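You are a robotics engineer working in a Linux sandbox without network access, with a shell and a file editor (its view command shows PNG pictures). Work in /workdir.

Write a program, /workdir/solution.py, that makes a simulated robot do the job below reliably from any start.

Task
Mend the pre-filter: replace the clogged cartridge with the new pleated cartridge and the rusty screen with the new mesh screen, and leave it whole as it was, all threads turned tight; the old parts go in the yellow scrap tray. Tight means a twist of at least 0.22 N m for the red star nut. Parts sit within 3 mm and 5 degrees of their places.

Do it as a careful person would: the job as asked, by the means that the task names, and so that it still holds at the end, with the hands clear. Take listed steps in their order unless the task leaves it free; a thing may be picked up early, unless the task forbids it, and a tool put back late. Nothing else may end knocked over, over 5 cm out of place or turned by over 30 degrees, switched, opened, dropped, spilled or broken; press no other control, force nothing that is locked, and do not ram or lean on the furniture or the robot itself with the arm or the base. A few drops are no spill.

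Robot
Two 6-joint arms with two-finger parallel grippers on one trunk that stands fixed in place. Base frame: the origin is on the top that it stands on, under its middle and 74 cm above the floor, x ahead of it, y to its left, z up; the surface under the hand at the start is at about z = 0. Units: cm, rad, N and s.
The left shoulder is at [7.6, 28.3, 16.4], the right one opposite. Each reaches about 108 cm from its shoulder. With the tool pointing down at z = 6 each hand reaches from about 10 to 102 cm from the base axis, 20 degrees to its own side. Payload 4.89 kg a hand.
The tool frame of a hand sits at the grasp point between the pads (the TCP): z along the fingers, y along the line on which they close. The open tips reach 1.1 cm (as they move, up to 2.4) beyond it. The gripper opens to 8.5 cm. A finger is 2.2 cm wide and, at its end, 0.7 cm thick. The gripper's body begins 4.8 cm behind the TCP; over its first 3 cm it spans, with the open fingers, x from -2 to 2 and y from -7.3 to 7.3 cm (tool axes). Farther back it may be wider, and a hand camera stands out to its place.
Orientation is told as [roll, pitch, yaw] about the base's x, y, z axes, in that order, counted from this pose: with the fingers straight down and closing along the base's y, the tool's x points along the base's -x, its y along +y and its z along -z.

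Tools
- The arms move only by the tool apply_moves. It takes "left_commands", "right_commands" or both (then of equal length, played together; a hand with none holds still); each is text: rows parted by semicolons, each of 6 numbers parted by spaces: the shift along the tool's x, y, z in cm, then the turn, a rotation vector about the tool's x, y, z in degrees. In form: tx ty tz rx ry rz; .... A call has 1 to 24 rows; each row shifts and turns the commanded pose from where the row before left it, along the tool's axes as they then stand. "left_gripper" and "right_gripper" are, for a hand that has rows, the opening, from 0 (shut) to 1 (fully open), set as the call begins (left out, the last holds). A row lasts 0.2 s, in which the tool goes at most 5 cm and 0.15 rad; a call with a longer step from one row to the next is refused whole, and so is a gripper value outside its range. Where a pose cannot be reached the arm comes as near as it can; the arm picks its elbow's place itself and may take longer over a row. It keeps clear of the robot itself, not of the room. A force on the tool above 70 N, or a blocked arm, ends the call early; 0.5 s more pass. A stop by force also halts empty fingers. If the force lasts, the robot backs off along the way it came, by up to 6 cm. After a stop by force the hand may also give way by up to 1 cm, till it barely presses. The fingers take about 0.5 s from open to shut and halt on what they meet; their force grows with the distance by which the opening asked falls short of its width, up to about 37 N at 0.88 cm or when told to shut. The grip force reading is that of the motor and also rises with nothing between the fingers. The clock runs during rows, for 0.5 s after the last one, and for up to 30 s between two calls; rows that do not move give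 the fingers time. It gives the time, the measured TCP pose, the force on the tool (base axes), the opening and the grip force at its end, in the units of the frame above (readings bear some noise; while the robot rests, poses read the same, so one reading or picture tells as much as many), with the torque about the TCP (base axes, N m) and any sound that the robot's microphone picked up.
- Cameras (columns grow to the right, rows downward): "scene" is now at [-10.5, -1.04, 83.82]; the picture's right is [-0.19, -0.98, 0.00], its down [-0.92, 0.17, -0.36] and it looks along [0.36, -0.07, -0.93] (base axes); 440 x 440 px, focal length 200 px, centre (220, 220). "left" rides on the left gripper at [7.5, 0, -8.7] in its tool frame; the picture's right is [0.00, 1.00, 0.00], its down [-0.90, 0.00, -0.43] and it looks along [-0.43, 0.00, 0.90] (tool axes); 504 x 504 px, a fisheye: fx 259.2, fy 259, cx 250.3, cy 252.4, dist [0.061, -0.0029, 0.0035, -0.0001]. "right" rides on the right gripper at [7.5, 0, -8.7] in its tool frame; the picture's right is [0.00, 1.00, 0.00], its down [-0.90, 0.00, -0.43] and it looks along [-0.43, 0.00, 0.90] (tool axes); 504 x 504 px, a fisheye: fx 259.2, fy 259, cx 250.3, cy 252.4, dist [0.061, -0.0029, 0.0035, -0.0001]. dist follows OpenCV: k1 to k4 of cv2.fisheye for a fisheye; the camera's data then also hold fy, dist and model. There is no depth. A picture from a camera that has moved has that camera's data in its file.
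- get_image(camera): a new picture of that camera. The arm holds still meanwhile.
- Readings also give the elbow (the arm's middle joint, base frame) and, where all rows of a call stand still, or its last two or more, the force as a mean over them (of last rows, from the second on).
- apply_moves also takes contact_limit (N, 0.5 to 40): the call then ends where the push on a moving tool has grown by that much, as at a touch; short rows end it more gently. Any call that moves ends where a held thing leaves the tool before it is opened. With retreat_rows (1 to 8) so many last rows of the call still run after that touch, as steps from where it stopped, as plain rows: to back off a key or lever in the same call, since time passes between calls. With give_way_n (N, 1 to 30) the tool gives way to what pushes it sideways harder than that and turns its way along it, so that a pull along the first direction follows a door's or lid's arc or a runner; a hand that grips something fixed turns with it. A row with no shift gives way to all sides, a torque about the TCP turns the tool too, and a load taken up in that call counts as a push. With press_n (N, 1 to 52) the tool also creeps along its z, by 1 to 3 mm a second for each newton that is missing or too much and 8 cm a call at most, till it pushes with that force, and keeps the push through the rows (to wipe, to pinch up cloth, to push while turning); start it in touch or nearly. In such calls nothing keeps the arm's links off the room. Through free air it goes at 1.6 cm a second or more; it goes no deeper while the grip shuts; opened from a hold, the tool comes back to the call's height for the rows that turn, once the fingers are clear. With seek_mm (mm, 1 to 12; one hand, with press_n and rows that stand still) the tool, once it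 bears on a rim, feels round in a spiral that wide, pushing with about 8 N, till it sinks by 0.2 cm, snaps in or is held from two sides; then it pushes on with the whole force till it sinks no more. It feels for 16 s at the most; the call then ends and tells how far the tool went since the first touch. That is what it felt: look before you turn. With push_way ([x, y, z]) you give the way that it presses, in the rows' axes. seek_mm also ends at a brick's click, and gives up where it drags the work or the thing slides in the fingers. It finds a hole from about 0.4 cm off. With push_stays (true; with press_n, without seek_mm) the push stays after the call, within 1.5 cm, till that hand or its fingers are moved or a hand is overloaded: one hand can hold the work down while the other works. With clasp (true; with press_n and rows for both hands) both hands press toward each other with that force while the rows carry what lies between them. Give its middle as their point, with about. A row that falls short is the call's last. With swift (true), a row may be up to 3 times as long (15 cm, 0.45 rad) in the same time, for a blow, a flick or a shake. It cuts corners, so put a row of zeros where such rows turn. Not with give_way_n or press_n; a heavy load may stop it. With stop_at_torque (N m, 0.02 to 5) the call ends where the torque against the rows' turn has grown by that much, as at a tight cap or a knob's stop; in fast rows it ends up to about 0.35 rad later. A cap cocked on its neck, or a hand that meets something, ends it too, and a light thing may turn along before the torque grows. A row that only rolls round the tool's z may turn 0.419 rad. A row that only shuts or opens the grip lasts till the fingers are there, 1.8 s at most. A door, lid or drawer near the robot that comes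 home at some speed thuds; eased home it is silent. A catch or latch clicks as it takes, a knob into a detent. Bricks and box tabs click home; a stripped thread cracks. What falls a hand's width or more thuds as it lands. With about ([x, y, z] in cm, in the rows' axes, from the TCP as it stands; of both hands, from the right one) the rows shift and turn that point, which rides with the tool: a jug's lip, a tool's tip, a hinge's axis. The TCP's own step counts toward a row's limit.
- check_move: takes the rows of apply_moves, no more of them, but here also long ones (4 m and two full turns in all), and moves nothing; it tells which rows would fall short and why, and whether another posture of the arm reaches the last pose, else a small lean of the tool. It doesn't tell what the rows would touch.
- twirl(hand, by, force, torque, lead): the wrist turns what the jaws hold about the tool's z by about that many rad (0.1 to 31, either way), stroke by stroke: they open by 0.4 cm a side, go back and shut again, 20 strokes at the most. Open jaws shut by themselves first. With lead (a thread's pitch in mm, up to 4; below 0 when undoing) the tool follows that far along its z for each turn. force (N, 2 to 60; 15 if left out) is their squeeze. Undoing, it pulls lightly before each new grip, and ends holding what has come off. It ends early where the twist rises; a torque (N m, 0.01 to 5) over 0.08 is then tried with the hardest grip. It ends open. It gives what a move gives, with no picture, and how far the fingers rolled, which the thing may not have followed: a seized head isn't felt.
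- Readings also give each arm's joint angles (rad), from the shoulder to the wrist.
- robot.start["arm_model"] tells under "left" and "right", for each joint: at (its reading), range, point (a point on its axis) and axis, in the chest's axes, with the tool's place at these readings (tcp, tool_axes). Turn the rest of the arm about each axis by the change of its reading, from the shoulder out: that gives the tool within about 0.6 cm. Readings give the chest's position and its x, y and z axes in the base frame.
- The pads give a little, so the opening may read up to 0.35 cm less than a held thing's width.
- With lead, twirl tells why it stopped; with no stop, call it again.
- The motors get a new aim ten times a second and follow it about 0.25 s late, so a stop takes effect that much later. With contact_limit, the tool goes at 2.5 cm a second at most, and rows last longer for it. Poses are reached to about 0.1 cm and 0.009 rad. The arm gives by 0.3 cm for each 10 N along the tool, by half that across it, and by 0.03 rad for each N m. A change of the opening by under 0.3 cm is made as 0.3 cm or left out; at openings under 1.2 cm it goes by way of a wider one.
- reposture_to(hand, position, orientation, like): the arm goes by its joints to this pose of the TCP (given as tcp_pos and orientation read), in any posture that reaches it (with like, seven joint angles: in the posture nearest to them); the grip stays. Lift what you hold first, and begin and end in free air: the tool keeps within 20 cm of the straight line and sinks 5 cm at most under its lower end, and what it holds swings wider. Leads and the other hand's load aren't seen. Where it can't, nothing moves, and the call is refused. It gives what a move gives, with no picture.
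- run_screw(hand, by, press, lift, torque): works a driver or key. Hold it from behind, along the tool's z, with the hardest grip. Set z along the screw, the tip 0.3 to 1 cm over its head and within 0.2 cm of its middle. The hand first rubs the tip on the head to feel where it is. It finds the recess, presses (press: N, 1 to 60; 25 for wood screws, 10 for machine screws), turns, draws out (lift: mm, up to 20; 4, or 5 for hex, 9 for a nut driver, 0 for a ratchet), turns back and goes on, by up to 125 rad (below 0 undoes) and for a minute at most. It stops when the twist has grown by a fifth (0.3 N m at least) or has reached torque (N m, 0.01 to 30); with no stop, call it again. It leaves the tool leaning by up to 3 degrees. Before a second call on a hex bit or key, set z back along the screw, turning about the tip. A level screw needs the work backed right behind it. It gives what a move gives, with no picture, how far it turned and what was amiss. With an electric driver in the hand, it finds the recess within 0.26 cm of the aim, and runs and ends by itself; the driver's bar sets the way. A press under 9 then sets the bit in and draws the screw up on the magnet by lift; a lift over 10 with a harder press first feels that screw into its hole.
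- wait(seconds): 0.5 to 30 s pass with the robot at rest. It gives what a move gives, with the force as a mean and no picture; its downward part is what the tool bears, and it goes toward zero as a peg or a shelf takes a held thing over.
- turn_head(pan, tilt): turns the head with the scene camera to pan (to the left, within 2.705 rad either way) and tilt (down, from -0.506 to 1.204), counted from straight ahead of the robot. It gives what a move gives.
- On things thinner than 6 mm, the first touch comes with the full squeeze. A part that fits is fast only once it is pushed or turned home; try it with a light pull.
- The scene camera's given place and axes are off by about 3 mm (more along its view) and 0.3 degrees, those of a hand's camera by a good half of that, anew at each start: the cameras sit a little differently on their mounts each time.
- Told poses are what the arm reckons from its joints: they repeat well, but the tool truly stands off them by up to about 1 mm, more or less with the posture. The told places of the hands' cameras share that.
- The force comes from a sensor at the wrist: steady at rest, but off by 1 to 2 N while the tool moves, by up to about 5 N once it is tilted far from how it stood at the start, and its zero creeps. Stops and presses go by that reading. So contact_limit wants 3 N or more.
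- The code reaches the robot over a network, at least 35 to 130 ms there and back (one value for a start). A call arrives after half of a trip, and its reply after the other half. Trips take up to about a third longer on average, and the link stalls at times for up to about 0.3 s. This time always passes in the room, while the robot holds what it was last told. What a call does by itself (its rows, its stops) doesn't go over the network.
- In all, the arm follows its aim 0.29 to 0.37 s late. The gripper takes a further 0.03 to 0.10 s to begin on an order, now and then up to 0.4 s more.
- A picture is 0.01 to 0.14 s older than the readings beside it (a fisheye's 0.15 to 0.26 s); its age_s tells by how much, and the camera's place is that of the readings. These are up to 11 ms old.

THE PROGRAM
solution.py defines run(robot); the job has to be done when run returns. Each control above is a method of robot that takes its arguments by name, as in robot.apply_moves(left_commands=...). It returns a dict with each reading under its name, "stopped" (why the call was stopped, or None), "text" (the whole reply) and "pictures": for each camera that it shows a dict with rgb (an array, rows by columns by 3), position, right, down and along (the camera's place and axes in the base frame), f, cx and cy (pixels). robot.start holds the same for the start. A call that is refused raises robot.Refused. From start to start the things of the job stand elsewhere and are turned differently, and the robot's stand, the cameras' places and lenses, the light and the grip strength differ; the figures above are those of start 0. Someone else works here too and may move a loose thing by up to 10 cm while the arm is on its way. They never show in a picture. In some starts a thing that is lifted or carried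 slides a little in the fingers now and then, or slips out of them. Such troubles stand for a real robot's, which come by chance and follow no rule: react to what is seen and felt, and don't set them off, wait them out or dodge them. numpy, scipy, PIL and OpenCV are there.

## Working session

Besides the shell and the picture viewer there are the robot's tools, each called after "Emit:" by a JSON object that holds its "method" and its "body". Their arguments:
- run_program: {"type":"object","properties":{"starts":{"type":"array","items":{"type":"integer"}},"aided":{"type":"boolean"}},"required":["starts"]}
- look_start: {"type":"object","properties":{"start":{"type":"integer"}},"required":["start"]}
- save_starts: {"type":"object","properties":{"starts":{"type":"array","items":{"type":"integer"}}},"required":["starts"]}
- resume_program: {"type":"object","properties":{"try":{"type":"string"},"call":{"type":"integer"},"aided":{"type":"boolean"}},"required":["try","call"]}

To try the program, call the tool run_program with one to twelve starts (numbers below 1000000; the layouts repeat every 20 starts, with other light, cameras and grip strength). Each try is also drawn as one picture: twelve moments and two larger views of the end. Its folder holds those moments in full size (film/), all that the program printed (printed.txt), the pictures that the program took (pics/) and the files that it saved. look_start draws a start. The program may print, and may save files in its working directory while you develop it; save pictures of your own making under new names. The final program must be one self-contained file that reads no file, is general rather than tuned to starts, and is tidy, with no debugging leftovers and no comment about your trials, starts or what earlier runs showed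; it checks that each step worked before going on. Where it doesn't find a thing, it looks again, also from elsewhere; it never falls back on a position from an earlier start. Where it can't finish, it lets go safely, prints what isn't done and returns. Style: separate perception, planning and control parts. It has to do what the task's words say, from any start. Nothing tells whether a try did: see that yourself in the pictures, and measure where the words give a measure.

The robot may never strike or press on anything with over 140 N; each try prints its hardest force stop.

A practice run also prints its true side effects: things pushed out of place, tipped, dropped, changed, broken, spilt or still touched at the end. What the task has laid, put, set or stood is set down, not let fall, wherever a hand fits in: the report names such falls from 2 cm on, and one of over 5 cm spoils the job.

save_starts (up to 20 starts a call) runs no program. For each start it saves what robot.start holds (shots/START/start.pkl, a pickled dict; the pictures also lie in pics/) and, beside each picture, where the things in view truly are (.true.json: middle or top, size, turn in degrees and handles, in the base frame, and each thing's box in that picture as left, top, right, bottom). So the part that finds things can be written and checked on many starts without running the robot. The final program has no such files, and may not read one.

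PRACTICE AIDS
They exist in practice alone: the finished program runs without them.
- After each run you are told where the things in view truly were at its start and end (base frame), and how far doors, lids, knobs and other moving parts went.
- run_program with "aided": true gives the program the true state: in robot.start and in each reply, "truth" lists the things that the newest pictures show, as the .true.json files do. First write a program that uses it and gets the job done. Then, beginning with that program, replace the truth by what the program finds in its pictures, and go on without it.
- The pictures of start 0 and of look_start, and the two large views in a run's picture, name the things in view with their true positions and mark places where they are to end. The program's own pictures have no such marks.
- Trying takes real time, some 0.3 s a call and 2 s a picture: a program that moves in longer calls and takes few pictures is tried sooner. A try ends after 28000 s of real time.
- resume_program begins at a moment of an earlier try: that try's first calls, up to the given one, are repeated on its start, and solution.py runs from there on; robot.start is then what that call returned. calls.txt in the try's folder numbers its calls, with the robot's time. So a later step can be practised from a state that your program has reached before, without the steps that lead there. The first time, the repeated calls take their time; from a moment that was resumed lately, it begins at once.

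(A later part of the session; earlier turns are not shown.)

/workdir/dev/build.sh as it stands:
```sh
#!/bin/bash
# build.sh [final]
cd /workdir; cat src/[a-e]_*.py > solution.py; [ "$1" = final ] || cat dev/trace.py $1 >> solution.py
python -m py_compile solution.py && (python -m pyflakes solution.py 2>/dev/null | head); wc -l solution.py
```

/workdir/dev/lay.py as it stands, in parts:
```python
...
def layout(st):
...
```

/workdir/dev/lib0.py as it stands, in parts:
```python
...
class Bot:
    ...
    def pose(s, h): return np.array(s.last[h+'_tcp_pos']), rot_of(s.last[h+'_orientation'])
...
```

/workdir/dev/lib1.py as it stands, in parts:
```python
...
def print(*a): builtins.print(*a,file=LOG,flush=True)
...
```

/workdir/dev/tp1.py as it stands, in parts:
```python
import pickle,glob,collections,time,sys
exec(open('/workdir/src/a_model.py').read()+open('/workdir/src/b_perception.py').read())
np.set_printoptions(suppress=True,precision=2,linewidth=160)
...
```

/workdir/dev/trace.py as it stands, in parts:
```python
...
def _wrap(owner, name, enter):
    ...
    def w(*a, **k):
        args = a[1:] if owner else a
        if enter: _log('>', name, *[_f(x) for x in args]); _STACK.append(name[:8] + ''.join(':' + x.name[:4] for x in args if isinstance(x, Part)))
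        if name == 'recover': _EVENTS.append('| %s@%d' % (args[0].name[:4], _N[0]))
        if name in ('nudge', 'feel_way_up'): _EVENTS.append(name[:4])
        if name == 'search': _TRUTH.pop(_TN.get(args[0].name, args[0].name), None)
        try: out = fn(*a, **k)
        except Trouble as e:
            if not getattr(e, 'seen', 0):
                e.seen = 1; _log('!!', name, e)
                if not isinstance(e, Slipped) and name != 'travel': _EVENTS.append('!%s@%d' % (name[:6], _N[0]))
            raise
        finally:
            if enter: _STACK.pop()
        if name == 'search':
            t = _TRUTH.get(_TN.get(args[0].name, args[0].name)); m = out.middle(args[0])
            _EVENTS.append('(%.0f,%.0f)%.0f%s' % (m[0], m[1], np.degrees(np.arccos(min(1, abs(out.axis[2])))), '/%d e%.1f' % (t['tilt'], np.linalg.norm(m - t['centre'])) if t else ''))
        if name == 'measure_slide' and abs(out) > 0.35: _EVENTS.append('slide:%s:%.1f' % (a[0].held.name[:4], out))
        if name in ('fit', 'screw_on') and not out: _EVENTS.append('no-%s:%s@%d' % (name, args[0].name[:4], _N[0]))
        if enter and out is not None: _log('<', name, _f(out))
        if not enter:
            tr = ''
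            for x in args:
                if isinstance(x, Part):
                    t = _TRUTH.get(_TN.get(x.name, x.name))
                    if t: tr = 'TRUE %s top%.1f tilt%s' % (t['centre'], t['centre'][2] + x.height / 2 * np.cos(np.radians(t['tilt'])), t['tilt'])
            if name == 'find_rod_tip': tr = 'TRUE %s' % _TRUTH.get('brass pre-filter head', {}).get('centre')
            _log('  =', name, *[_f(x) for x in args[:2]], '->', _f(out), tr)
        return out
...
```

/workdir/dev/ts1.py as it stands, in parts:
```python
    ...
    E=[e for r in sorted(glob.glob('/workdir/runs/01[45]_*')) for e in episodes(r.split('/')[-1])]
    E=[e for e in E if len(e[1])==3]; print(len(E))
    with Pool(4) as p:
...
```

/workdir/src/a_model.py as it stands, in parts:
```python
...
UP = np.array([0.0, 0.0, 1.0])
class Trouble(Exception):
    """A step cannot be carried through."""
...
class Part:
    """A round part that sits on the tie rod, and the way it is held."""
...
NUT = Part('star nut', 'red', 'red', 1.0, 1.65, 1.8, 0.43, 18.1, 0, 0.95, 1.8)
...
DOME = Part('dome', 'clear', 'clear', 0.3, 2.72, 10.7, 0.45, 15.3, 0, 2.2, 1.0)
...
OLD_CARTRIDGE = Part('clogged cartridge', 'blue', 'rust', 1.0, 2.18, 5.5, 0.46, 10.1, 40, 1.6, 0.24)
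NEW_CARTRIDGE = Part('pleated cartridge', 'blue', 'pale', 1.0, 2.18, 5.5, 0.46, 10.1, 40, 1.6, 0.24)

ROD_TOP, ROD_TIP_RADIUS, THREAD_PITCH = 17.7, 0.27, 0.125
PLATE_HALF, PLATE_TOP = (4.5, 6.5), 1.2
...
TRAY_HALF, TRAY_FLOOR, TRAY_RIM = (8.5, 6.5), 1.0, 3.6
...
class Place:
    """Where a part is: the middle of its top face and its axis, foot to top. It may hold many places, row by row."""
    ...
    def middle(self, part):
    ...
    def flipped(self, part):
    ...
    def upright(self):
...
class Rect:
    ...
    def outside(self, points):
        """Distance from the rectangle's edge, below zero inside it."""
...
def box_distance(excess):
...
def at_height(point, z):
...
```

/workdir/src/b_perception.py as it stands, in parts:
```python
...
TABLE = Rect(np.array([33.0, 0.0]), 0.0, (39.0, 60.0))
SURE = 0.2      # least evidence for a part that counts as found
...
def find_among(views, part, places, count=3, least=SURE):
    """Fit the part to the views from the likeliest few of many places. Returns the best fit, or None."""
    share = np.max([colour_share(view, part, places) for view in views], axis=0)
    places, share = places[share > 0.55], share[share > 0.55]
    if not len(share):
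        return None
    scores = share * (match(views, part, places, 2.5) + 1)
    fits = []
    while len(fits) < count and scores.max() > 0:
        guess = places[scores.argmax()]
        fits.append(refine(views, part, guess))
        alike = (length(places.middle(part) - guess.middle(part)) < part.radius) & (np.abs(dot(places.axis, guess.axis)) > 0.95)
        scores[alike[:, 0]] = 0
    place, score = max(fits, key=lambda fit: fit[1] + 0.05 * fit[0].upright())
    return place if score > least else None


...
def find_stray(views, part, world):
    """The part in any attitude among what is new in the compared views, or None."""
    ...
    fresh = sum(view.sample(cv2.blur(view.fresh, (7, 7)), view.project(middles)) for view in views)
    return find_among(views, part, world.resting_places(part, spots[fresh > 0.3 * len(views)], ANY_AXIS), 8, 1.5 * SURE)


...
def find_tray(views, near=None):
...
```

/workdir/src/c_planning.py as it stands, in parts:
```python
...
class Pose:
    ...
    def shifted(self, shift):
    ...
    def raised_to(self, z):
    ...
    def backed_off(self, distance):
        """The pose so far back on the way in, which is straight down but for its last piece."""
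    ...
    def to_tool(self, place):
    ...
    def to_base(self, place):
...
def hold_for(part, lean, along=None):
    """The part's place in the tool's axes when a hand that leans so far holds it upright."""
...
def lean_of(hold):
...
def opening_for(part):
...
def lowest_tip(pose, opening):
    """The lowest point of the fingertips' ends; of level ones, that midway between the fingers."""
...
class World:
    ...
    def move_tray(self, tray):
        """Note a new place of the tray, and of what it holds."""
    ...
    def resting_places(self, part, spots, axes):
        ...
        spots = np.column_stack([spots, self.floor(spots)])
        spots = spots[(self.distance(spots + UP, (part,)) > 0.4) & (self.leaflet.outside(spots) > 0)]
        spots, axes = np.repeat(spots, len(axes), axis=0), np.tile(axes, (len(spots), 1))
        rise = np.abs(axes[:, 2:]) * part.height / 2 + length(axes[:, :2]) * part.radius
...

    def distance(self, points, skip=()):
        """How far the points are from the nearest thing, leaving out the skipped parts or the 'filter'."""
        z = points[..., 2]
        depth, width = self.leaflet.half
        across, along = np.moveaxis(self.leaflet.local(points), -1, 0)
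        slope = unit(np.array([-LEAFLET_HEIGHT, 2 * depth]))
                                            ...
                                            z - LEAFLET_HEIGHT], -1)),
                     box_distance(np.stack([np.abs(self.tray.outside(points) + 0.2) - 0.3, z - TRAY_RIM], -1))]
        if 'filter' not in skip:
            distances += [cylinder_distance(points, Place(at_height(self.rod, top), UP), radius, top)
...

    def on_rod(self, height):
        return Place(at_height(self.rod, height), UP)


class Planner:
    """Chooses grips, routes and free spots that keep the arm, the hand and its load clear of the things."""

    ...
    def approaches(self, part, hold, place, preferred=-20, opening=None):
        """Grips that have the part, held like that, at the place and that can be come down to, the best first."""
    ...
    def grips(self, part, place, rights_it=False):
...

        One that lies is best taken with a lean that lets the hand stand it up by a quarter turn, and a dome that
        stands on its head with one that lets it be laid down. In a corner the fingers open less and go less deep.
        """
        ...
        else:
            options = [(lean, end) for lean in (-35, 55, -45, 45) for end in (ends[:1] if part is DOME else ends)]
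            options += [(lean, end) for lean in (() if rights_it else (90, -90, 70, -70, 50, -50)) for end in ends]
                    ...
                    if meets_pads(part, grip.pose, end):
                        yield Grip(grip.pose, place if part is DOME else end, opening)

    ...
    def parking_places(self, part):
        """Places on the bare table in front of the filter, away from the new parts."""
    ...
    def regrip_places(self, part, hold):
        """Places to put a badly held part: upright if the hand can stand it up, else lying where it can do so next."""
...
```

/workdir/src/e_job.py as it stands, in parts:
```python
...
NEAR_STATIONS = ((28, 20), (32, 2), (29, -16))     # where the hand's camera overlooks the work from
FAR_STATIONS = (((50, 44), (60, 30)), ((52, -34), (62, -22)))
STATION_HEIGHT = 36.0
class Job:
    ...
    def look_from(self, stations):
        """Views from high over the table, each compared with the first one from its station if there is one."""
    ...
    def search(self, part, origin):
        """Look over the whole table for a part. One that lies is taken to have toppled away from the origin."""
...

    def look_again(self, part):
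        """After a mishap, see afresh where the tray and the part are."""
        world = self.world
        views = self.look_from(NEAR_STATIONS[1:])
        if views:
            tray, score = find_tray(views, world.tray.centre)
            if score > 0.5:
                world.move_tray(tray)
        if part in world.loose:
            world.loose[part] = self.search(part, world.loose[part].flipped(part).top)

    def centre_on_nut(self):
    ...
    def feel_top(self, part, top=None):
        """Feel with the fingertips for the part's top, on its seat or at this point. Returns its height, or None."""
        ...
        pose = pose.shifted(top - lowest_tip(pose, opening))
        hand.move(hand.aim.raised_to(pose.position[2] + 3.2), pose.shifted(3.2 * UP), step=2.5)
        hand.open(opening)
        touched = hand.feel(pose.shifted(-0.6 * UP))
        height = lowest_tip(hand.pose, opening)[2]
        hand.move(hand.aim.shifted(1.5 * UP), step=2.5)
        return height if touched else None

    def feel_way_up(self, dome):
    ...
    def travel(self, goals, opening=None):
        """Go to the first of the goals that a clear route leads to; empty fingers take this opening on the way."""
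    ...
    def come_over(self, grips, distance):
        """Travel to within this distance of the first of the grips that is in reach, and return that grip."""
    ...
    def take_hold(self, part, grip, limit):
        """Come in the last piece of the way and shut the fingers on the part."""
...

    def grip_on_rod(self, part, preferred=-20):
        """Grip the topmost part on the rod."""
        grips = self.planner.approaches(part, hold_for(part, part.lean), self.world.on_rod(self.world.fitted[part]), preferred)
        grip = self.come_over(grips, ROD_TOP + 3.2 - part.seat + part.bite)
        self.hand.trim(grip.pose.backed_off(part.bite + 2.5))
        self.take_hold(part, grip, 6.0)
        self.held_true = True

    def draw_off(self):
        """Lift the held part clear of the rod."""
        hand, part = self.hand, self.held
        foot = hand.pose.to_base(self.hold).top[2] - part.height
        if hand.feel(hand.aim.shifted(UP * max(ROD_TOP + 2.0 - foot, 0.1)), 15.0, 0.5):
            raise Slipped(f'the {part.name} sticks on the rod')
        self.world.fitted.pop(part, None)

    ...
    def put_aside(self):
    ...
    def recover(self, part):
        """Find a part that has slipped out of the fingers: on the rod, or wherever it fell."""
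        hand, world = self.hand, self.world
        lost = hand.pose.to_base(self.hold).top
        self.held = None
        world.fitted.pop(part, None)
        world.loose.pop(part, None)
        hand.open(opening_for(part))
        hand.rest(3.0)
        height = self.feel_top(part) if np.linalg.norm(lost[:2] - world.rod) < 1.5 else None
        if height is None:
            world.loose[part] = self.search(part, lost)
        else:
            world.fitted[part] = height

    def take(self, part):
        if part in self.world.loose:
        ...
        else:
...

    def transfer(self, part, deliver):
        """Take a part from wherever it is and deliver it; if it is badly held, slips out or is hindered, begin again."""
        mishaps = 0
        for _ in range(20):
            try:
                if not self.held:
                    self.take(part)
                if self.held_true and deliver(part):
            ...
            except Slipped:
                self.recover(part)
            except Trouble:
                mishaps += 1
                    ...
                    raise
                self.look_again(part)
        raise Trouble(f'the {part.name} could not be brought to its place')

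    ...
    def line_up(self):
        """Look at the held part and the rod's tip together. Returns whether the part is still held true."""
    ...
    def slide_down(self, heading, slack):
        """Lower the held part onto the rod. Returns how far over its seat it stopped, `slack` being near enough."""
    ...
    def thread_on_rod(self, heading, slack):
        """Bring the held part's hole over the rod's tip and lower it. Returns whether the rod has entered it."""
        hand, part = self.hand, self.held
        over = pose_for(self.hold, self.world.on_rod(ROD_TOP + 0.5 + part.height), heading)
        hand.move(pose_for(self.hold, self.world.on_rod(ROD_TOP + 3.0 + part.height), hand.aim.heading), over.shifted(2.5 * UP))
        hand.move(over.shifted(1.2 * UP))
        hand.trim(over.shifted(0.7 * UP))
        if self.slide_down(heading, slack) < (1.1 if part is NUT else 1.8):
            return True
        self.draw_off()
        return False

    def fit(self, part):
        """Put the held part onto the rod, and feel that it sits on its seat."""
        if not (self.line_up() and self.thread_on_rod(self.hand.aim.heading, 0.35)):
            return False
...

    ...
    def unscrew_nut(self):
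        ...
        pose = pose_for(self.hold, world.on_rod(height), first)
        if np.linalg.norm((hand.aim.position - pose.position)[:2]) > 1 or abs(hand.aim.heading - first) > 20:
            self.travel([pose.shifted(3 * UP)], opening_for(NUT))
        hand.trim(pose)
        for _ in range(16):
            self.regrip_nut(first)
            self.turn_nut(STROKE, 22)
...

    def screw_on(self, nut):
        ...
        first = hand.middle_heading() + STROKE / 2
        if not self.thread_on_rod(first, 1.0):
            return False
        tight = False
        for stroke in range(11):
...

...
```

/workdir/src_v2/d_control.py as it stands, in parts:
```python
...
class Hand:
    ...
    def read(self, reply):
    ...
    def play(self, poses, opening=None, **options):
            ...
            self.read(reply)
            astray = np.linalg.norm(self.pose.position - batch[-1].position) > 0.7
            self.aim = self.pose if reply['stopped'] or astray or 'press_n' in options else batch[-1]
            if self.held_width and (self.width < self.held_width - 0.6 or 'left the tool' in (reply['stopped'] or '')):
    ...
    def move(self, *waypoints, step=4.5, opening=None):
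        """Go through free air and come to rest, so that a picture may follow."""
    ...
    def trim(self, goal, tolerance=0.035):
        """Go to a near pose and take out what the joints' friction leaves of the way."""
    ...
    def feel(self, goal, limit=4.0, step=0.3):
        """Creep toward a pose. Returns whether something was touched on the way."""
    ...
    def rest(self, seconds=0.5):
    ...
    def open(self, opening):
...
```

```bash
cd /workdir && sed -i 's/E=\[e for e in E if len(e\[1\])==3\]/E=[e for e in E if len(e[1])!=3]/' dev/ts1.py && OMP_NUM_THREADS=1 timeout 500 python dev/ts1.py; cat runs/015_start85/printed.txt; grep -n "find_tray\|find_leaflet\|find_board" runs/015_start85/log.txt | head -4;  awk '/> recover/{f=1} f' runs/015_start85/log.txt | grep -v "look_from\|shot\|travel \[Q(\[[23][0-9]\. \|travel \[Q(\[ 29" | cut -c1-150 | head -70
```

```text
7
580 31 dome T([16.9, 0.5, 10.0], 0)  | up -0.15 t0 e81.3 | lie 0.34 t90 e83.8 | tilt 0.13 t55 e59.8
580 38 dome T([16.9, 0.5, 10.0], 0)  | up -0.11 t0 e80.3 | lie 0.35 t90 e83.3 | tilt 0.18 t47 e18.3
580 45 dome T([16.9, 0.5, 10.0], 0)  | up -0.08 t0 e79.4 | lie 0.36 t89 e83.8 | tilt 0.14 t34 e27.7
580 52 dome T([16.9, 0.5, 10.0], 0)  | up -0.11 t0 e81.9 | lie 0.35 t90 e83.8 | tilt 0.14 t56 e59.8
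580 59 dome T([16.9, 0.5, 10.0], 0)  | up -0.14 t0 e78.7 | lie 0.34 t90 e83.2 | tilt 0.11 t56 e59.9
580 66 dome T([16.9, 0.5, 10.0], 0)  | up -0.09 t0 e80.3 | lie 0.32 t90 e83.7 | tilt 0.11 t56 e59.9
582 40 dome T([17.1, 0.5, 10.0], 0)  | up -0.12 t0 e57.9 | lie 0.37 t88 e83.6 | tilt 0.12 t38 e60.3
Stopped: there is no clear way for the hand. Not done: take off the collar; take off the dome; scrap the rusty screen; scrap the clogged cartridge; fit the pleated cartridge; fit the mesh screen; fit the dome; fit the collar; screw on the star nut.
| coll@76 (30,-19)15/0 e0.5 !come_o@87 (30,-19)13/0 e0.5 !come_o@102 (30,-19)13/0 e0.5 !come_o@117 (30,-19)12/0 e0.5 !come_o@132 (30,-19)13/0 e0.5 !come_o@147 (30,-19)14/0 e0.4 R | coll@191 (31,-21)54/0 e0.3 R | coll@233 (34,-3)6 !come_o@244
t 400 real 517 shots 49
9:  = find_board [V-1,V0] -> [R([16.95 -4.92] 0.0),0.6416653] 
10:  = find_tray [V-1,V0] -> [R([ 16.76 -23.91] 0.0),0.5637814] 
11:  = find_leaflet [V-1,V0] -> [R([43.42  0.65] -0.6),0.92297107] 
142:  = find_tray [V10,V11] [ 16.76 -23.91] -> [R([ 17.01 -24.02] 0.4),0.89216816] 
> recover collar
   #77 t148 appl{gripper: 0.54} p[30.91,-21.04,8.17] F[0.5,-0.2,-0.1] Tz0.01 w4.64  
   #78 t152 wait{seconds: 3.0} p[30.91,-21.04,8.17] F[0.3,-0.2,-0.1] Tz0.01 w4.64  
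> search collar [ 30.95 -21.06   6.55]
   #80 t156 appl{gripper: 1.0} p[27.91,20.0,35.94] F[0.0,-0.4,0.4] Tz-0.01 w8.53  
   #83 t159 appl{gripper: 1.0} p[31.99,2.01,35.93] F[-0.9,-0.3,-0.7] Tz0.00 w8.53  
   #86 t161 appl{gripper: 1.0} p[28.95,-16.01,35.99] F[0.2,-0.5,0.3] Tz-0.01 w8.53  
  = find_stray [V7,V8,V9] collar -> P([ 30.09 -18.69   0.48] [-0.1   0.23  0.97]) TRUE [30.1, -18.8, 0.5] top1.0 tilt0
< search P([ 30.09 -18.69   0.48] [-0.1   0.23  0.97])
> take collar
> pick_up collar
> come_over _ 7.50
!! come_over there is no clear way for the hand
> look_again collar
   #89 t170 appl{gripper: 1.0} p[31.98,2.03,35.95] F[-0.3,-0.4,0.5] Tz0.00 w8.53  
   #92 t172 appl{gripper: 1.0} p[29.0,-15.98,35.96] F[-0.3,-0.2,0.6] Tz0.01 w8.53  
  = find_tray [V10,V11] [ 16.76 -23.91] -> [R([ 17.01 -24.02] 0.4),0.89216816] 
> search collar [ 30.19 -18.92  -0.49]
   #95 t176 appl{gripper: 1.0} p[27.98,20.01,35.91] F[0.5,-0.3,0.0] Tz-0.01 w8.53  
   #98 t179 appl{gripper: 1.0} p[31.97,2.04,35.92] F[-0.7,-0.1,1.0] Tz0.00 w8.53  
   #101 t181 appl{gripper: 1.0} p[29.0,-16.02,35.95] F[-0.1,0.3,0.2] Tz0.00 w8.53  
  = find_stray [V12,V13,V14] collar -> P([ 30.09 -18.71   0.45] [-0.12  0.2   0.97]) TRUE [30.1, -18.8, 0.5] top1.0 tilt0
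< search P([ 30.09 -18.71   0.45] [-0.12  0.2   0.97])
> take collar
> pick_up collar
> come_over _ 7.50
!! come_over there is no clear way for the hand
> look_again collar
   #104 t191 appl{gripper: 1.0} p[31.93,2.0,35.94] F[-0.1,-1.2,-0.6] Tz-0.01 w8.53  
   #107 t193 appl{gripper: 1.0} p[28.95,-16.0,36.0] F[-0.1,0.2,0.5] Tz0.00 w8.53  
  = find_tray [V15,V16] [ 17.01 -24.02] -> [R([ 16.97 -24.04] 0.7),0.89269876] 
> search collar [ 30.2  -18.91  -0.52]
   #110 t197 appl{gripper: 1.0} p[27.94,20.02,35.94] F[-0.3,-0.4,0.8] Tz-0.01 w8.53  
   #113 t200 appl{gripper: 1.0} p[31.99,2.02,35.93] F[0.3,0.0,0.2] Tz-0.01 w8.53  
   #116 t202 appl{gripper: 1.0} p[28.95,-15.95,35.96] F[-0.2,-0.2,0.0] Tz-0.01 w8.53  
  = find_stray [V17,V18,V19] collar -> P([ 30.09 -18.72   0.5 ] [-0.06  0.22  0.97]) TRUE [30.1, -18.8, 0.5] top1.0 tilt0
< search P([ 30.09 -18.72   0.5 ] [-0.06  0.22  0.97])
> take collar
> pick_up collar
> come_over _ 7.50
!! come_over there is no clear way for the hand
> look_again collar
   #119 t212 appl{gripper: 1.0} p[32.0,2.0,35.99] F[-0.5,-0.9,0.0] Tz0.00 w8.53  
   #122 t215 appl{gripper: 1.0} p[29.04,-15.99,35.98] F[0.4,-0.3,0.7] Tz0.00 w8.53  
  = find_tray [V20,V21] [ 16.97 -24.04] -> [R([ 17.02 -23.97] -0.5),0.89285713] 
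> search collar [ 30.15 -18.93  -0.47]
   #125 t218 appl{gripper: 1.0} p[27.96,20.04,35.94] F[-0.4,-0.2,0.2] Tz0.00 w8.53  
   #128 t221 appl{gripper: 1.0} p[32.0,2.02,35.97] F[-0.2,-0.2,0.7] Tz0.00 w8.53  
   #131 t224 appl{gripper: 1.0} p[29.06,-15.95,35.97] F[-0.4,0.3,-0.2] Tz0.01 w8.53  
  = find_stray [V22,V23,V24] collar -> P([ 30.1  -18.7    0.51] [-0.08  0.19  0.98]) TRUE [30.1, -18.8, 0.5] top1.0 tilt0
< search P([ 30.1  -18.7    0.51] [-0.08  0.19  0.98])
> take collar
> pick_up collar
> come_over _ 7.50
!! come_over there is no clear way for the hand
> look_again collar
   #134 t233 appl{gripper: 1.0} p[31.97,2.04,35.94] F[0.4,-1.1,0.1] Tz-0.02 w8.53  
   #137 t235 appl{gripper: 1.0} p[29.01,-15.97,36.03] F[-0.3,-0.2,-0.3] Tz0.00 w8.53  
  = find_tray [V25,V26] [ 17.02 -23.97] -> [R([ 17.02 -24.07] 0.8),0.89285713] 
> search collar [ 30.18 -18.89  -0.47]
   #140 t239 appl{gripper: 1.0} p[27.97,20.03,35.88] F[0.1,-1.0,-0.3] Tz0.01 w8.53  
   #143 t242 appl{gripper: 1.0} p[32.0,1.99,35.96] F[-0.4,0.3,0.2] Tz0.00 w8.53  
   #146 t244 appl{gripper: 1.0} p[29.02,-15.98,36.05] F[0.0,0.7,0.5] Tz-0.01 w8.53  
  = find_stray [V27,V28,V29] collar -> P([ 30.12 -18.74   0.48] [-0.12  0.2   0.97]) TRUE [30.1, -18.8, 0.5] top1.0 tilt0
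< search P([ 30.12 -18.74   0.48] [-0.12  0.2   0.97])
> take collar
> pick_up collar
> come_over _ 7.50
!! come_over there is no clear way for the hand
> look_again collar
```

```bash
cd /workdir && cp -r src src_v3 && for r in runs/01[13]_*; do grep -A12 "> thread_on_rod.* 1.00" $r/log.txt >/dev/null 2>&1 && awk '/> screw_on/{f=1} f&&/< slide_down/{printf "%s ", $3}' $r/log.txt; done; echo; grep -h "< feel_top" runs/01[135]_*/log.txt | awk '{print $3}' | sort -n | uniq -c | awk '{printf "%s:%s ",$2,$1}'; ls runs/013_start73; cat dev/tq3.py | head -40
```

```text
0.71 0.70 0.82 0.67 0.68 0.94 
10.01:1 10.02:1 10.05:1 10.06:2 10.07:1 10.08:3 10.66:1 10.68:1 14.54:3 14.56:2 14.57:1 14.59:2 15.21:1 15.22:1 15.25:3 15.26:1 15.27:2 16.21:1 16.22:1 16.23:1 16.24:1 16.25:1 16.27:1 16.28:1 16.30:1 18.03:1 18.05:2 18.06:1 18.07:1 18.08:2 calls.txt
film
film.png
pics
printed.txt
solution.py
# coverage of grips for parts that have rolled till something stopped them
exec(open('/workdir/dev/off.py').read()); exec(open('/workdir/dev/lay.py').read())
from multiprocessing import Pool
from collections import Counter
def one(seed):
    rng=np.random.default_rng(seed); w,P,y0=layout(seed%20)
    part=[NUT,COLLAR,DOME,DOME,NEW_SCREEN,NEW_CARTRIDGE][seed//20%6]
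    for p in (NUT,COLLAR,DOME)[:{NUT:0,COLLAR:1,DOME:2}.get(part,3)]:
        w.loose[p]=next(pl for pl in P.parking_places(p) if P.approaches(p,hold_for(p,0),pl))
    w.loose.pop(part,None)
    def gap(pl):
        pts=pl.top-np.linspace(0,1,5)[:,None]*part.height*pl.axis
        rim=(pts[:,None]+part.radius*ring(pl.axis,24)).reshape(-1,3)
        return min(w.distance(rim).min(), (rim[:,2]-w.floor(rim)).min()+0.05)
    while True:
        b=rng.uniform(0,360); ax=level_direction(b); xy=np.array([rng.uniform(12,36),y0+rng.uniform(-15,22)])
        pls=w.resting_places(part,xy[None],[ax])
        if len(pls.top) and gap(pls[0])>0: pl=pls[0]; break
    way=np.cross(UP,ax); hit='free'
    for k in range(int(rng.uniform(0,18)/0.1)):
        n=Place(pl.top+0.1*way,ax)
        if gap(n)<0: hit='stopped'; break
        pl=n
    if hit=='stopped' and w.leaflet.outside(pl.middle(part))<part.height/2+part.radius and part.height>2:
        ax=np.r_[w.leaflet.axes()[1],0]*rng.choice([-1,1]); loc=w.leaflet.local(pl.middle(part)); hit='leaflet'
        mid=at_height(w.leaflet.centre+np.array([-LEAFLET_HALF[0]-part.radius*0.58-0.1,loc[1]])@w.leaflet.axes(),part.radius); n=Place(mid+ax*part.height/2,ax)
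        if gap(n)>-0.2: pl=n
    t0=time.time(); g=next(P.grips(part,pl),None); t=time.time()-t0
    kind='none' if g is None else ('snug' if g.opening<opening_for(part) else 'wide')+('R' if abs(lean_of(g.pose.to_tool(g.place)))<60 else 'P')
    return part.name[:4],hit,kind,t,(pl.middle(part)-[0,y0,0]).round(0)[:2],round(bearing(pl.axis))
R=Pool(2).map(one,range(240))
for k,v in sorted(Counter(r[:3] for r in R).items()): print(*k,v,end=' | ')
print('\nmax t',max(r[3] for r in R)); print([(r[0],r[1][0],*map(int,r[4]),r[5]) for r in R if r[2]=='none'])
```

```bash
cd /workdir && python - <<'EOF'
import re
def sub(f,a,b,n=1):
    s=open(f).read(); assert s.count(a)>=1,(f,a); assert n==0 or s.count(a)==n,(f,a,s.count(a)); open(f,'w').write(s.replace(a,b))
A,B,C,D,E=['src/'+n for n in('a_model.py','b_perception.py','c_planning.py','d_control.py','e_job.py')]
sub(A,"""NEW_CARTRIDGE = Part('pleated cartridge', 'blue', 'pale', 1.0, 2.18, 5.5, 0.46, 10.1, 40, 1.6, 0.24)
""","""NEW_CARTRIDGE = Part('pleated cartridge', 'blue', 'pale', 1.0, 2.18, 5.5, 0.46, 10.1, 40, 1.6, 0.24)
ONE_WAY_UP = (NUT, DOME)    # their ends look alike but do not work alike
""")
sub(B,"0.05 * fit[0].upright()","0.25 * fit[0].upright()")
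sub(B,"ANY_AXIS), 8, 1.5 * SURE)","ANY_AXIS), 8, 2.5 * SURE)")
sub(C,"""        spots = spots[(self.distance(spots + UP, (part,)) > 0.4) & (self.leaflet.outside(spots) > 0)]
""","""        room = self.distance(spots + part.radius * UP, (part,))
        spots = spots[(room > 0.5 * part.radius) & (self.leaflet.outside(spots) > 0) & (TABLE.outside(spots) < 0)]
""")
sub(C,'''        """How far the points are from the nearest thing, leaving out the skipped parts or the 'filter'."""''',
'''        """How far the points are from the nearest thing, leaving out the skipped parts or the 'filter'.

        The room beyond the table's far and left edges counts as taken.
        """''')
sub(C,"""                     box_distance(np.stack([np.abs(self.tray.outside(points) + 0.2) - 0.3, z - TRAY_RIM], -1))]
""","""                     box_distance(np.stack([np.abs(self.tray.outside(points) + 0.2) - 0.3, z - TRAY_RIM], -1)),
                     (TABLE.centre + TABLE.half - points[..., :2]).min(-1)]
""")
sub(C,"and a dome that\n        stands on its head","and one that\n        stands on its head")
sub(C,"ends[:1] if part is DOME else ends","ends[:1] if part in ONE_WAY_UP else ends")
sub(C,"place if part is DOME else end, opening","place if part in ONE_WAY_UP else end, opening")
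sub(D,"""            astray = np.linalg.norm(self.pose.position - batch[-1].position) > 0.7
""","""            astray = np.linalg.norm(self.pose.position - batch[-1].position) > (0.3 if 'contact_limit' in options else 0.7)
""")
sub(E,"FAR_STATIONS = (((50, 44), (60, 30)), ((52, -34), (62, -22)))","FAR_STATIONS = (((46, 42), (54, 28)), ((46, -32), (54, -20)))")
sub(E,'''    def look_again(self, part):
        """After a mishap, see afresh where the tray and the part are."""
        world = self.world
        views = self.look_from(NEAR_STATIONS[1:])
        if views:
            tray, score = find_tray(views, world.tray.centre)
            if score > 0.5:
                world.move_tray(tray)
        if part in world.loose:
            world.loose[part] = self.search(part, world.loose[part].flipped(part).top)
''','''    def locate(self, part, last):
        """Find a part afresh: by feel on the rod if its foot was last near that, else wherever it has got to."""
        world = self.world
        world.fitted.pop(part, None)
        world.loose.pop(part, None)
        if np.linalg.norm(last[:2] - world.rod) < 8:
            self.come_over_rod(part, part.seat)
            height = self.feel_top(part)
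            if height:
                world.fitted[part] = height
                return
        world.loose[part] = self.search(part, last)

    def look_at_tray(self):
        views = self.look_from(NEAR_STATIONS[1:])
        if views:
            tray, score = find_tray(views, self.world.tray.centre)
            if score > 0.5:
                self.world.move_tray(tray)
''')
sub(E,'''        hand.move(hand.aim.raised_to(pose.position[2] + 3.2), pose.shifted(3.2 * UP), step=2.5)
        hand.open(opening)
        touched = hand.feel(pose.shifted(-0.6 * UP))
        height = lowest_tip(hand.pose, opening)[2]
        hand.move(hand.aim.shifted(1.5 * UP), step=2.5)
        return height if touched else None
''','''        start = hand.aim.raised_to(pose.position[2] + 3.2)
        hand.move(start, pose.raised_to(start.position[2]), step=2.5)
        hand.open(opening)
        hand.feel(pose.shifted(-1.2 * UP))
        height = lowest_tip(hand.pose, opening)[2]
        hand.move(hand.aim.shifted(2 * UP), step=2.5)
        return height if height > top[2] - 0.4 else None
''')
sub(E,'''    def grip_on_rod(self, part, preferred=-20):
        """Grip the topmost part on the rod."""
        grips = self.planner.approaches(part, hold_for(part, part.lean), self.world.on_rod(self.world.fitted[part]), preferred)
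        grip = self.come_over(grips, ROD_TOP + 3.2 - part.seat + part.bite)
        self.hand.trim(grip.pose.backed_off(part.bite + 2.5))
        self.take_hold(part, grip, 6.0)
        self.held_true = True
''','''    def come_over_rod(self, part, height, preferred=-20):
        grips = self.planner.approaches(part, hold_for(part, part.lean), self.world.on_rod(height), preferred)
        return self.come_over(grips, ROD_TOP + 3.2 - part.seat + part.bite)

    def grip_on_rod(self, part, preferred=-20):
        """Grip the topmost part on the rod."""
        height = self.world.fitted[part]
        grip = self.come_over_rod(part, height, preferred)
        self.hand.trim(grip.pose.backed_off(part.bite + 2.5))
        self.take_hold(part, grip, 6.0)
        self.held_true = height < part.seat + 0.3
''')
sub(E,'''        foot = hand.pose.to_base(self.hold).top[2] - part.height
        if hand.feel(hand.aim.shifted(UP * max(ROD_TOP + 2.0 - foot, 0.1)), 15.0, 0.5):
            raise''','''        start, foot = hand.aim, hand.pose.to_base(self.hold).top[2] - part.height
        if hand.feel(start.shifted(UP * max(ROD_TOP + 2.0 - foot, 0.1)), 15.0, 0.5):
            hand.feel(start, 15.0, 0.5)
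            raise''')
sub(E,'''        """Find a part that has slipped out of the fingers: on the rod, or wherever it fell."""
        hand, world = self.hand, self.world
        lost = hand.pose.to_base(self.hold).top
        self.held = None
        world.fitted.pop(part, None)
        world.loose.pop(part, None)
        hand.open(opening_for(part))
        hand.rest(3.0)
        height = self.feel_top(part) if np.linalg.norm(lost[:2] - world.rod) < 1.5 else None
        if height is None:
            world.loose[part] = self.search(part, lost)
        else:
            world.fitted[part] = height
''','''        """Let a part that has slipped out of the fingers come to rest, and find it."""
        self.held = None
        self.hand.open(opening_for(part))
        self.hand.rest(3.0)
        self.locate(part, self.hand.pose.to_base(self.hold).flipped(part).top)
''')
sub(E,'''                self.look_again(part)
        raise Trouble(f'the {part.name} could not be brought''','''                self.look_at_tray()
                if not self.held:
                    self.locate(part, self.world.place_of(part).flipped(part).top)
        raise Trouble(f'the {part.name} could not be brought''')
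sub(E,"""            self.look_again(part)
            grip = self.carry_to""","""            self.look_at_tray()
            grip = self.carry_to""")
sub(C,'''        return Place(at_height(self.rod, height), UP)
''','''        return Place(at_height(self.rod, height), UP)

    def place_of(self, part):
        return self.loose.get(part) or self.on_rod(self.fitted.get(part, part.seat))
''')
sub(E,'''        """Bring the held part's hole over the rod's tip and lower it. Returns whether the rod has entered it."""''',
'''        """Bring the held part's hole over the rod's tip and lower it.

        Returns how far over its seat it stopped, or None where the rod has not entered it.
        """''')
sub(E,'''        if self.slide_down(heading, slack) < (1.1 if part is NUT else 1.8):
            return True
        self.draw_off()
        return False
''','''        gap = self.slide_down(heading, slack)
        if gap < (1.1 if part is NUT else 1.8):
            return gap
        self.draw_off()
        return None
''')
sub(E,"if not (self.line_up() and self.thread_on_rod(self.hand.aim.heading, 0.35)):","if not self.line_up() or self.thread_on_rod(self.hand.aim.heading, 0.35) is None:")
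sub(E,'''        if not self.thread_on_rod(first, 1.0):
            return False
''','''        gap = self.thread_on_rod(first, 1.0)
        if gap is None:
            return False
        if gap < 0.35:      # its thread has not caught, so it is upside down
            self.draw_off()
            self.put_aside()
            self.world.loose[nut] = self.world.loose[nut].flipped(nut)
            return False
''')
sub(E,'''        if np.linalg.norm((hand.aim.position - pose.position)[:2]) > 1 or abs(hand.aim.heading - first) > 20:
            self.travel([pose.shifted(3 * UP)], opening_for(NUT))
        hand.trim(pose)
''','''        if np.linalg.norm((hand.aim.position - pose.position)[:2]) > 1 or abs(hand.aim.heading - first) > 20:
            self.travel([pose.shifted(3 * UP)], opening_for(NUT))
        hand.open(opening_for(NUT))
        hand.trim(pose)
''')
EOF
grep -n "10.6[68]" runs/01[135]_*/log.txt | grep feel_top
```

```text
runs/015_start81/log.txt:813:> feel_top dome [31.86  5.34 10.66]
runs/015_start81/log.txt:818:< feel_top 10.66
runs/015_start81/log.txt:872:< feel_top 10.68
```

```bash
cd /workdir && python - <<'EOF'
def sub(f,a,b,n=1):
    s=open(f).read(); assert s.count(a)==n,(f,a,s.count(a)); open(f,'w').write(s.replace(a,b))
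E='src/e_job.py'
sub(E,'''        mishaps = 0
        for _ in range(20):
            try:
                if not self.held:
''','''        mishaps, remedy = 0, None
        for _ in range(24):
            try:
                if remedy:
                    remedy(part)
                    remedy = None
                if not self.held:
''')
sub(E,'''                self.recover(part)
            except Trouble:''','''                remedy = self.recover
            except Trouble:''')
sub(E,'''                self.look_at_tray()
                if not self.held:
                    self.locate(part, self.world.place_of(part).flipped(part).top)
''','''                remedy = self.look_again
''')
sub(E,'''    def take(self, part):''','''    def look_again(self, part):
        """After any other mishap, see afresh where the tray and the part are."""
        self.look_at_tray()
        if not self.held:
            self.locate(part, self.world.place_of(part).flipped(part).top)

    def take(self, part):''')
EOF
cat dev/lay.py; cat > dev/tq4.py <<'EOF'
exec(open('/workdir/dev/off.py').read()); exec(open('/workdir/dev/lay.py').read())
for seed in (0,1,2,5,7):
    w,P,y0=layout(seed); w.loose.clear()
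    part=NUT
    place=next(P.parking_places(part)).flipped(part); out=[]
    for k in range(5):
        g=next(P.grips(part,place),None)
        if g is None: out.append('none'); break
        hold=g.pose.to_tool(g.place); hold.top[1]=0
        out.append('lean %.0f o%.1f z%.1f'%(lean_of(hold),g.opening,g.pose.position[2]))
        if g.place.upright() and abs(lean_of(hold)-part.lean)<3: break
        g2=next((g for pl in P.regrip_places(part,hold) for g in P.approaches(part,hold,pl)),None)
        if g2 is None: out.append('noplace'); break
        place=g2.place; out.append('-> %s %s dz%.2f'%(place.middle(part),place.axis,g2.pose.to_base(hold).top[2]-place.top[2]))
    print(seed,out)
EOF
python dev/tq4.py
```

```text
import json
def layout(st):
    start=pickle.load(open(f'/workdir/shots/{st}/start.pkl','rb')); T={}
    for f in glob.glob(f'/workdir/shots/{st}/pics/*.true.json'):
        j=json.load(open(f)); j=j if isinstance(j,list) else j.get('things',j)
        T.update({t['name']:t for t in j})
    y0=T['red star nut']['centre'][1] if 'red star nut' in T else T['scrap tray']['top'][1]+19.5; lf=T['pre-filter leaflet']
    w=World(Rect(np.array([17,y0]),0,BOARD_HALF),Rect(np.array([17,y0-19.5]),0,TRAY_HALF),Rect(np.array(lf['centre'][:2])-2*level_direction(lf['yaw']+90)[:2],lf['yaw']+90,LEAFLET_HALF),np.array([17,y0]),{},{})
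    for p in (NEW_CARTRIDGE,NEW_SCREEN):
        if p.name in T: w.loose[p]=Place(np.array(T[p.name]['centre'])+UP*p.height/2,UP)
    return w,Planner(Arm(start),w),y0
0 ['lean -140 o5.5 z2.7', '-> [31.    0.    1.65] [ 0. -1.  0.] dz0.00', 'lean -35 o5.5 z2.7', '-> [31.  -9.   0.9] [0. 0. 1.] dz0.37', 'lean 0 o5.5 z2.7']
1 ['lean -140 o5.5 z2.7', '-> [31.    5.    1.65] [ 0. -1.  0.] dz0.00', 'lean -35 o5.5 z2.7', '-> [31.  -4.   0.9] [0. 0. 1.] dz0.37', 'lean 0 o5.5 z2.7']
2 ['lean -140 o5.5 z2.7', '-> [31.    0.    1.65] [ 0. -1.  0.] dz-0.00', 'lean -35 o5.5 z2.7', '-> [31.  -9.   0.9] [0. 0. 1.] dz0.37', 'lean 0 o5.5 z2.7']
5 ['lean -140 o5.5 z2.7', '-> [31.   -4.    1.65] [ 0. -1.  0.] dz0.00', 'lean -35 o5.5 z2.8', '-> [ 31.  -16.    0.9] [0. 0. 1.] dz0.37', 'lean 0 o5.5 z2.7']
7 ['lean -140 o5.5 z2.7', '-> [31.    5.    1.65] [ 0. -1.  0.] dz-0.00', 'lean -35 o5.5 z2.7', '-> [31.  -4.   0.9] [0. 0. 1.] dz0.37', 'lean 0 o5.5 z2.7']
```

```bash
cd /workdir && sed -i "s/if name in ('nudge', 'feel_way_up')/if name == 'locate' and 0: pass\n        if name in ('nudge', 'feel_way_up')/; s/        if name == 'measure_slide' and/        if name == 'locate' and args[0] in a[0].world.fitted: _EVENTS.append('rod%.1f' % a[0].world.fitted[args[0]])\n        if name == 'measure_slide' and/" dev/trace.py && dev/build.sh dev/drop.py
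```

```text
1553 solution.py
```

Emit:
{"method": "run_program", "body": {"starts": [80,81,82,83,84,85], "aided": true}}

```text
start 80: the program ran to its end; ended at 1282 s after 758 calls; force stops 0; side effects: none; picture: runs/016_start80/film.png
truly, at the start (base frame, cm): pleated cartridge middle [29.0, 24.7, 3.1], turned -138.0 degrees; mesh screen middle [10.0, 22.1, 2.9], turned 160.0 degrees; clear sight dome middle [17.0, 0.5, 9.9], turned -90.0 degrees; red star nut middle [17.0, 0.5, 17.2], turned -90.0 degrees; clogged cartridge middle [17.0, 0.5, 7.4], turned -90.0 degrees; rusty screen middle [17.0, 0.5, 12.4], turned -90.0 degrees; scrap tray top [17.0, -19.0, 1.0], turned -90.0 degrees; pre-filter leaflet middle [49.2, 2.1, 13.3], turned -88.0 degrees
truly, at the end (base frame, cm): mesh screen middle [16.4, 0.8, 12.4], turned 160.0 degrees; clear sight dome middle [16.4, 0.8, 9.9], turned 96.0 degrees; black sealing collar middle [16.3, 0.7, 15.8], turned -25.0 degrees; red star nut middle [16.4, 0.8, 17.2], turned -124.0 degrees; clogged cartridge middle [19.3, -18.1, 3.8], turned -59.0 degrees; rusty screen middle [13.2, -20.3, 3.3], turned -40.0 degrees; scrap tray top [17.0, -19.4, 1.0], turned -90.0 degrees; brass pre-filter head middle [16.4, 0.8, 9.2], turned -58.0 degrees; blue service board middle [17.0, 0.4, 0.3], turned -90.0 degrees; yellow scrap tray middle [17.0, -19.4, 2.1], turned -90.0 degrees; pre-filter leaflet middle [49.3, 2.1, 13.3], turned -88.0 degrees
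| star@54 rod18.8 | star@80 (16,-11)0/180 e0.1 | dome@147 (26,8)87/89 e0.3 R (32,0)81/90 e0.3 R feel | dome@227 (35,-9)89/90 e0.5 R | dome@252 (38,-7)89 R (34,0)83 R feel | dome@325 (25,5)89 R (32,-0)82 R feel R | plea@487 (16,25)7 R no-screw_on:star@654 R (30,1)89/90 e0.2 R
t 1282 real 1642 shots 94

start 81: the program ran to its end; ended at 1031 s after 652 calls; force stops 0; side effects: none; picture: runs/016_start81/film.png
truly, at the start (base frame, cm): pleated cartridge middle [10.1, 23.6, 3.4], turned 62.0 degrees; mesh screen middle [22.3, 25.6, 2.9], turned 178.0 degrees; clear sight dome middle [17.0, 5.5, 9.9], turned -90.0 degrees; black sealing collar middle [17.0, 5.5, 15.8], turned -90.0 degrees; red star nut middle [17.0, 5.5, 17.2], turned -90.0 degrees; clogged cartridge middle [17.0, 5.5, 7.4], turned -90.0 degrees; rusty screen middle [17.0, 5.5, 12.4], turned -90.0 degrees; scrap tray top [17.0, -14.0, 1.0], turned -90.0 degrees; pre-filter leaflet middle [49.0, 5.9, 13.3], turned -95.0 degrees
truly, at the end (base frame, cm): mesh screen middle [17.2, 5.5, 12.4], turned 178.0 degrees; clear sight dome middle [17.2, 5.5, 9.9], turned -95.0 degrees; black sealing collar middle [17.2, 5.5, 15.8], turned -87.0 degrees; red star nut middle [17.1, 5.5, 17.2], turned -136.0 degrees; clogged cartridge middle [20.3, -12.7, 3.8], turned -91.0 degrees; rusty screen middle [14.3, -14.8, 3.3], turned -93.0 degrees; scrap tray top [17.0, -14.0, 1.0], turned -90.0 degrees; brass pre-filter head middle [17.1, 5.5, 9.2], turned -90.0 degrees; blue service board middle [17.1, 5.5, 0.3], turned -90.0 degrees; yellow scrap tray middle [17.0, -14.0, 2.1], turned -90.0 degrees; pre-filter leaflet middle [49.0, 5.9, 13.3], turned -95.0 degrees
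| star@56 (31,-3)0/0 e0.1 | star@83 (34,-35)6/0 e0.5 R | star@167 (29,0)0/0 e0.2 R | star@209 (34,-4)86/90 e0.3 R (31,6)90/90 e0.1 R | coll@290 (32,-11)0 | coll@316 (31,-12)0 R no-screw_on:star@546 R (30,5)89/90 e0.1 R
t 1031 real 1330 shots 90

start 82: the program ran to its end; ended at 892 s after 531 calls; force stops 0; side effects: none; picture: runs/016_start82/film.png
truly, at the start (base frame, cm): pleated cartridge middle [28.1, 22.7, 3.2], turned 70.0 degrees; mesh screen middle [10.4, 24.6, 2.9], turned 147.0 degrees; clear sight dome middle [17.0, 0.5, 9.9], turned -90.0 degrees; black sealing collar middle [17.0, 0.5, 15.8], turned -90.0 degrees; red star nut middle [17.0, 0.5, 17.2], turned -90.0 degrees; clogged cartridge middle [17.0, 0.5, 7.4], turned -90.0 degrees; rusty screen middle [17.0, 0.5, 12.4], turned -90.0 degrees; scrap tray top [17.0, -19.0, 1.0], turned -90.0 degrees; pre-filter leaflet middle [48.1, 5.3, 13.3], turned -91.0 degrees
truly, at the end (base frame, cm): mesh screen middle [17.0, 0.4, 12.4], turned 156.0 degrees; clear sight dome middle [17.1, 0.4, 9.9], turned -91.0 degrees; black sealing collar middle [17.1, 0.5, 15.8], turned 137.0 degrees; red star nut middle [17.0, 0.5, 17.2], turned -136.0 degrees; clogged cartridge middle [19.9, -19.7, 3.8], turned -91.0 degrees; rusty screen middle [14.0, -17.8, 3.3], turned -80.0 degrees; scrap tray top [17.0, -19.0, 1.0], turned -90.0 degrees; brass pre-filter head middle [17.0, 0.5, 9.2], turned -90.0 degrees; blue service board middle [17.0, 0.5, 0.3], turned -90.0 degrees; yellow scrap tray middle [17.0, -19.0, 2.1], turned -90.0 degrees; pre-filter leaflet middle [48.1, 5.3, 13.3], turned -91.0 degrees
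| coll@82 (29,-16)0/180 e0.1 R | coll@126 (33,-15)0/180 e0.1 | coll@153 (31,-19)0/0 e0.6 !come_o@164 (31,-19)0/0 e0.2 | coll@194 (31,-19)40/0 e0.3 R | coll@235 (32,-19)0/0 e0.5 !come_o@246 (32,-19)0/0 e0.2 R
t 892 real 1201 shots 80

start 83: the program ran to its end; ended at 910 s after 563 calls; force stops 0; side effects: prefilter old cartridge was dropped, not set down; picture: runs/016_start83/film.png
truly, at the start (base frame, cm): pleated cartridge middle [12.1, 21.3, 3.4], turned -164.0 degrees; mesh screen middle [10.2, 11.3, 2.9], turned -126.0 degrees; clear sight dome middle [17.0, 0.5, 9.9], turned -90.0 degrees; red star nut middle [17.0, 0.5, 17.2], turned -90.0 degrees; clogged cartridge middle [17.0, 0.5, 7.4], turned -90.0 degrees; rusty screen middle [17.0, 0.5, 12.4], turned -90.0 degrees; scrap tray top [17.0, -19.0, 1.0], turned -90.0 degrees; pre-filter leaflet middle [49.6, 10.3, 13.3], turned -103.0 degrees
truly, at the end (base frame, cm): mesh screen middle [16.9, 0.6, 12.4], turned -156.0 degrees; clear sight dome middle [17.0, 0.5, 9.9], turned 25.0 degrees; black sealing collar middle [17.0, 0.6, 15.8], turned -89.0 degrees; red star nut middle [16.9, 0.6, 17.2], turned -151.0 degrees; clogged cartridge middle [20.0, -19.6, 3.8], turned 56.0 degrees; rusty screen middle [14.0, -17.9, 3.3], turned -81.0 degrees; scrap tray top [17.0, -19.1, 1.0], turned -90.0 degrees; brass pre-filter head middle [16.9, 0.6, 9.2], turned -90.0 degrees; blue service board middle [17.0, 0.5, 0.3], turned -90.0 degrees; yellow scrap tray middle [17.0, -19.1, 2.1], turned -90.0 degrees; pre-filter leaflet middle [49.6, 10.3, 13.3], turned -103.0 degrees
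| dome@94 (33,13)85/90 e0.3 R feel | clog@190 (18,-18)3/0 e0.3 R | clog@238 (25,11)79/90 e0.6 R !take_h@275 (14,15)4/180 e0.4 | clog@312 (5,-7)85/90 e0.6 R | plea@378 (12,22)0/0 e0.5
t 910 real 1207 shots 76

start 84: the program ran to its end; ended at 852 s after 496 calls; force stops 0; side effects: none; picture: runs/016_start84/film.png
truly, at the start (base frame, cm): pleated cartridge middle [13.4, 17.5, 3.4], turned -74.0 degrees; mesh screen middle [28.3, 23.1, 2.6], turned 82.0 degrees; clear sight dome middle [17.0, 0.5, 9.9], turned -90.0 degrees; red star nut middle [17.0, 0.5, 17.2], turned -90.0 degrees; clogged cartridge middle [17.0, 0.5, 7.4], turned -90.0 degrees; rusty screen middle [17.0, 0.5, 12.4], turned -90.0 degrees; scrap tray top [17.0, -19.0, 1.0], turned -90.0 degrees; pre-filter leaflet middle [48.8, 7.5, 13.3], turned -83.0 degrees
truly, at the end (base frame, cm): mesh screen middle [17.1, 0.5, 12.4], turned 84.0 degrees; clear sight dome middle [17.0, 0.5, 9.9], turned -86.0 degrees; black sealing collar middle [17.1, 0.4, 15.8], turned -88.0 degrees; red star nut middle [17.0, 0.5, 17.2], turned -109.0 degrees; clogged cartridge middle [19.8, -19.8, 3.8], turned -94.0 degrees; rusty screen middle [13.9, -17.9, 3.3], turned -80.0 degrees; scrap tray top [17.0, -19.0, 1.0], turned -90.0 degrees; brass pre-filter head middle [17.0, 0.5, 9.2], turned -90.0 degrees; blue service board middle [17.0, 0.5, 0.3], turned -90.0 degrees; yellow scrap tray middle [17.0, -19.0, 2.1], turned -90.0 degrees; pre-filter leaflet middle [48.8, 7.5, 13.3], turned -83.0 degrees
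| star@60 (26,-6)0/0 e0.2 | clog@149 rod10.1 | plea@195 (19,16)82/90 e0.3 R | plea@256 rod10.1 | plea@274 rod10.1 R
t 852 real 1131 shots 50

start 85: the program ran to its end; ended at 321 s after 329 calls; force stops 0; side effects: none; picture: runs/016_start85/film.png
truly, at the start (base frame, cm): pleated cartridge middle [9.2, 6.3, 3.4], turned -179.0 degrees; mesh screen middle [12.9, 15.2, 2.9], turned 91.0 degrees; clear sight dome middle [17.0, -4.5, 9.9], turned -90.0 degrees; black sealing collar middle [17.0, -4.5, 15.8], turned -90.0 degrees; red star nut middle [17.0, -4.5, 17.2], turned -90.0 degrees; clogged cartridge middle [17.0, -4.5, 7.4], turned -90.0 degrees; rusty screen middle [17.0, -4.5, 12.4], turned -90.0 degrees; scrap tray top [17.0, -24.0, 1.0], turned -90.0 degrees; pre-filter leaflet middle [45.4, 0.7, 13.3], turned -91.0 degrees
truly, at the end (base frame, cm): pleated cartridge middle [9.2, 6.3, 3.4], turned -179.0 degrees; mesh screen middle [12.9, 15.2, 2.9], turned 91.0 degrees; clear sight dome middle [17.0, -4.5, 10.0], turned -90.0 degrees; black sealing collar middle [30.7, -22.2, 0.5], turned -89.0 degrees; red star nut middle [30.1, -14.1, 0.9], turned 97.0 degrees; clogged cartridge middle [17.0, -4.5, 7.4], turned -90.0 degrees; rusty screen middle [17.0, -4.5, 12.4], turned -90.0 degrees; scrap tray top [17.0, -24.0, 1.0], turned -90.0 degrees; pre-filter leaflet middle [45.4, 0.7, 13.3], turned -91.0 degrees; brass pre-filter head middle [17.0, -4.5, 9.2], turned -90.0 degrees; yellow scrap tray middle [17.0, -24.0, 2.1], turned -90.0 degrees; blue service board middle [17.0, -4.5, 0.3], turned -90.0 degrees
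Stopped: there is no clear way for the hand. Not done: take off the collar; take off the dome; scrap the rusty screen; scrap the clogged cartridge; fit the pleated cartridge; fit the mesh screen; fit the dome; fit the collar; screw on the star nut.
| coll@75 (31,-21)0/0 e0.5 !come_o@86 (31,-21)0/0 e0.4 !take_h@112 (31,-21)0/0 e0.5 !take_h@138 (31,-22)4/0 e0.6 !come_o@153 (31,-22)0/0 e0.5 !come_o@240 (31,-22)0/0 e0.5 !come_o@327
t 320 real 479 shots 39
```

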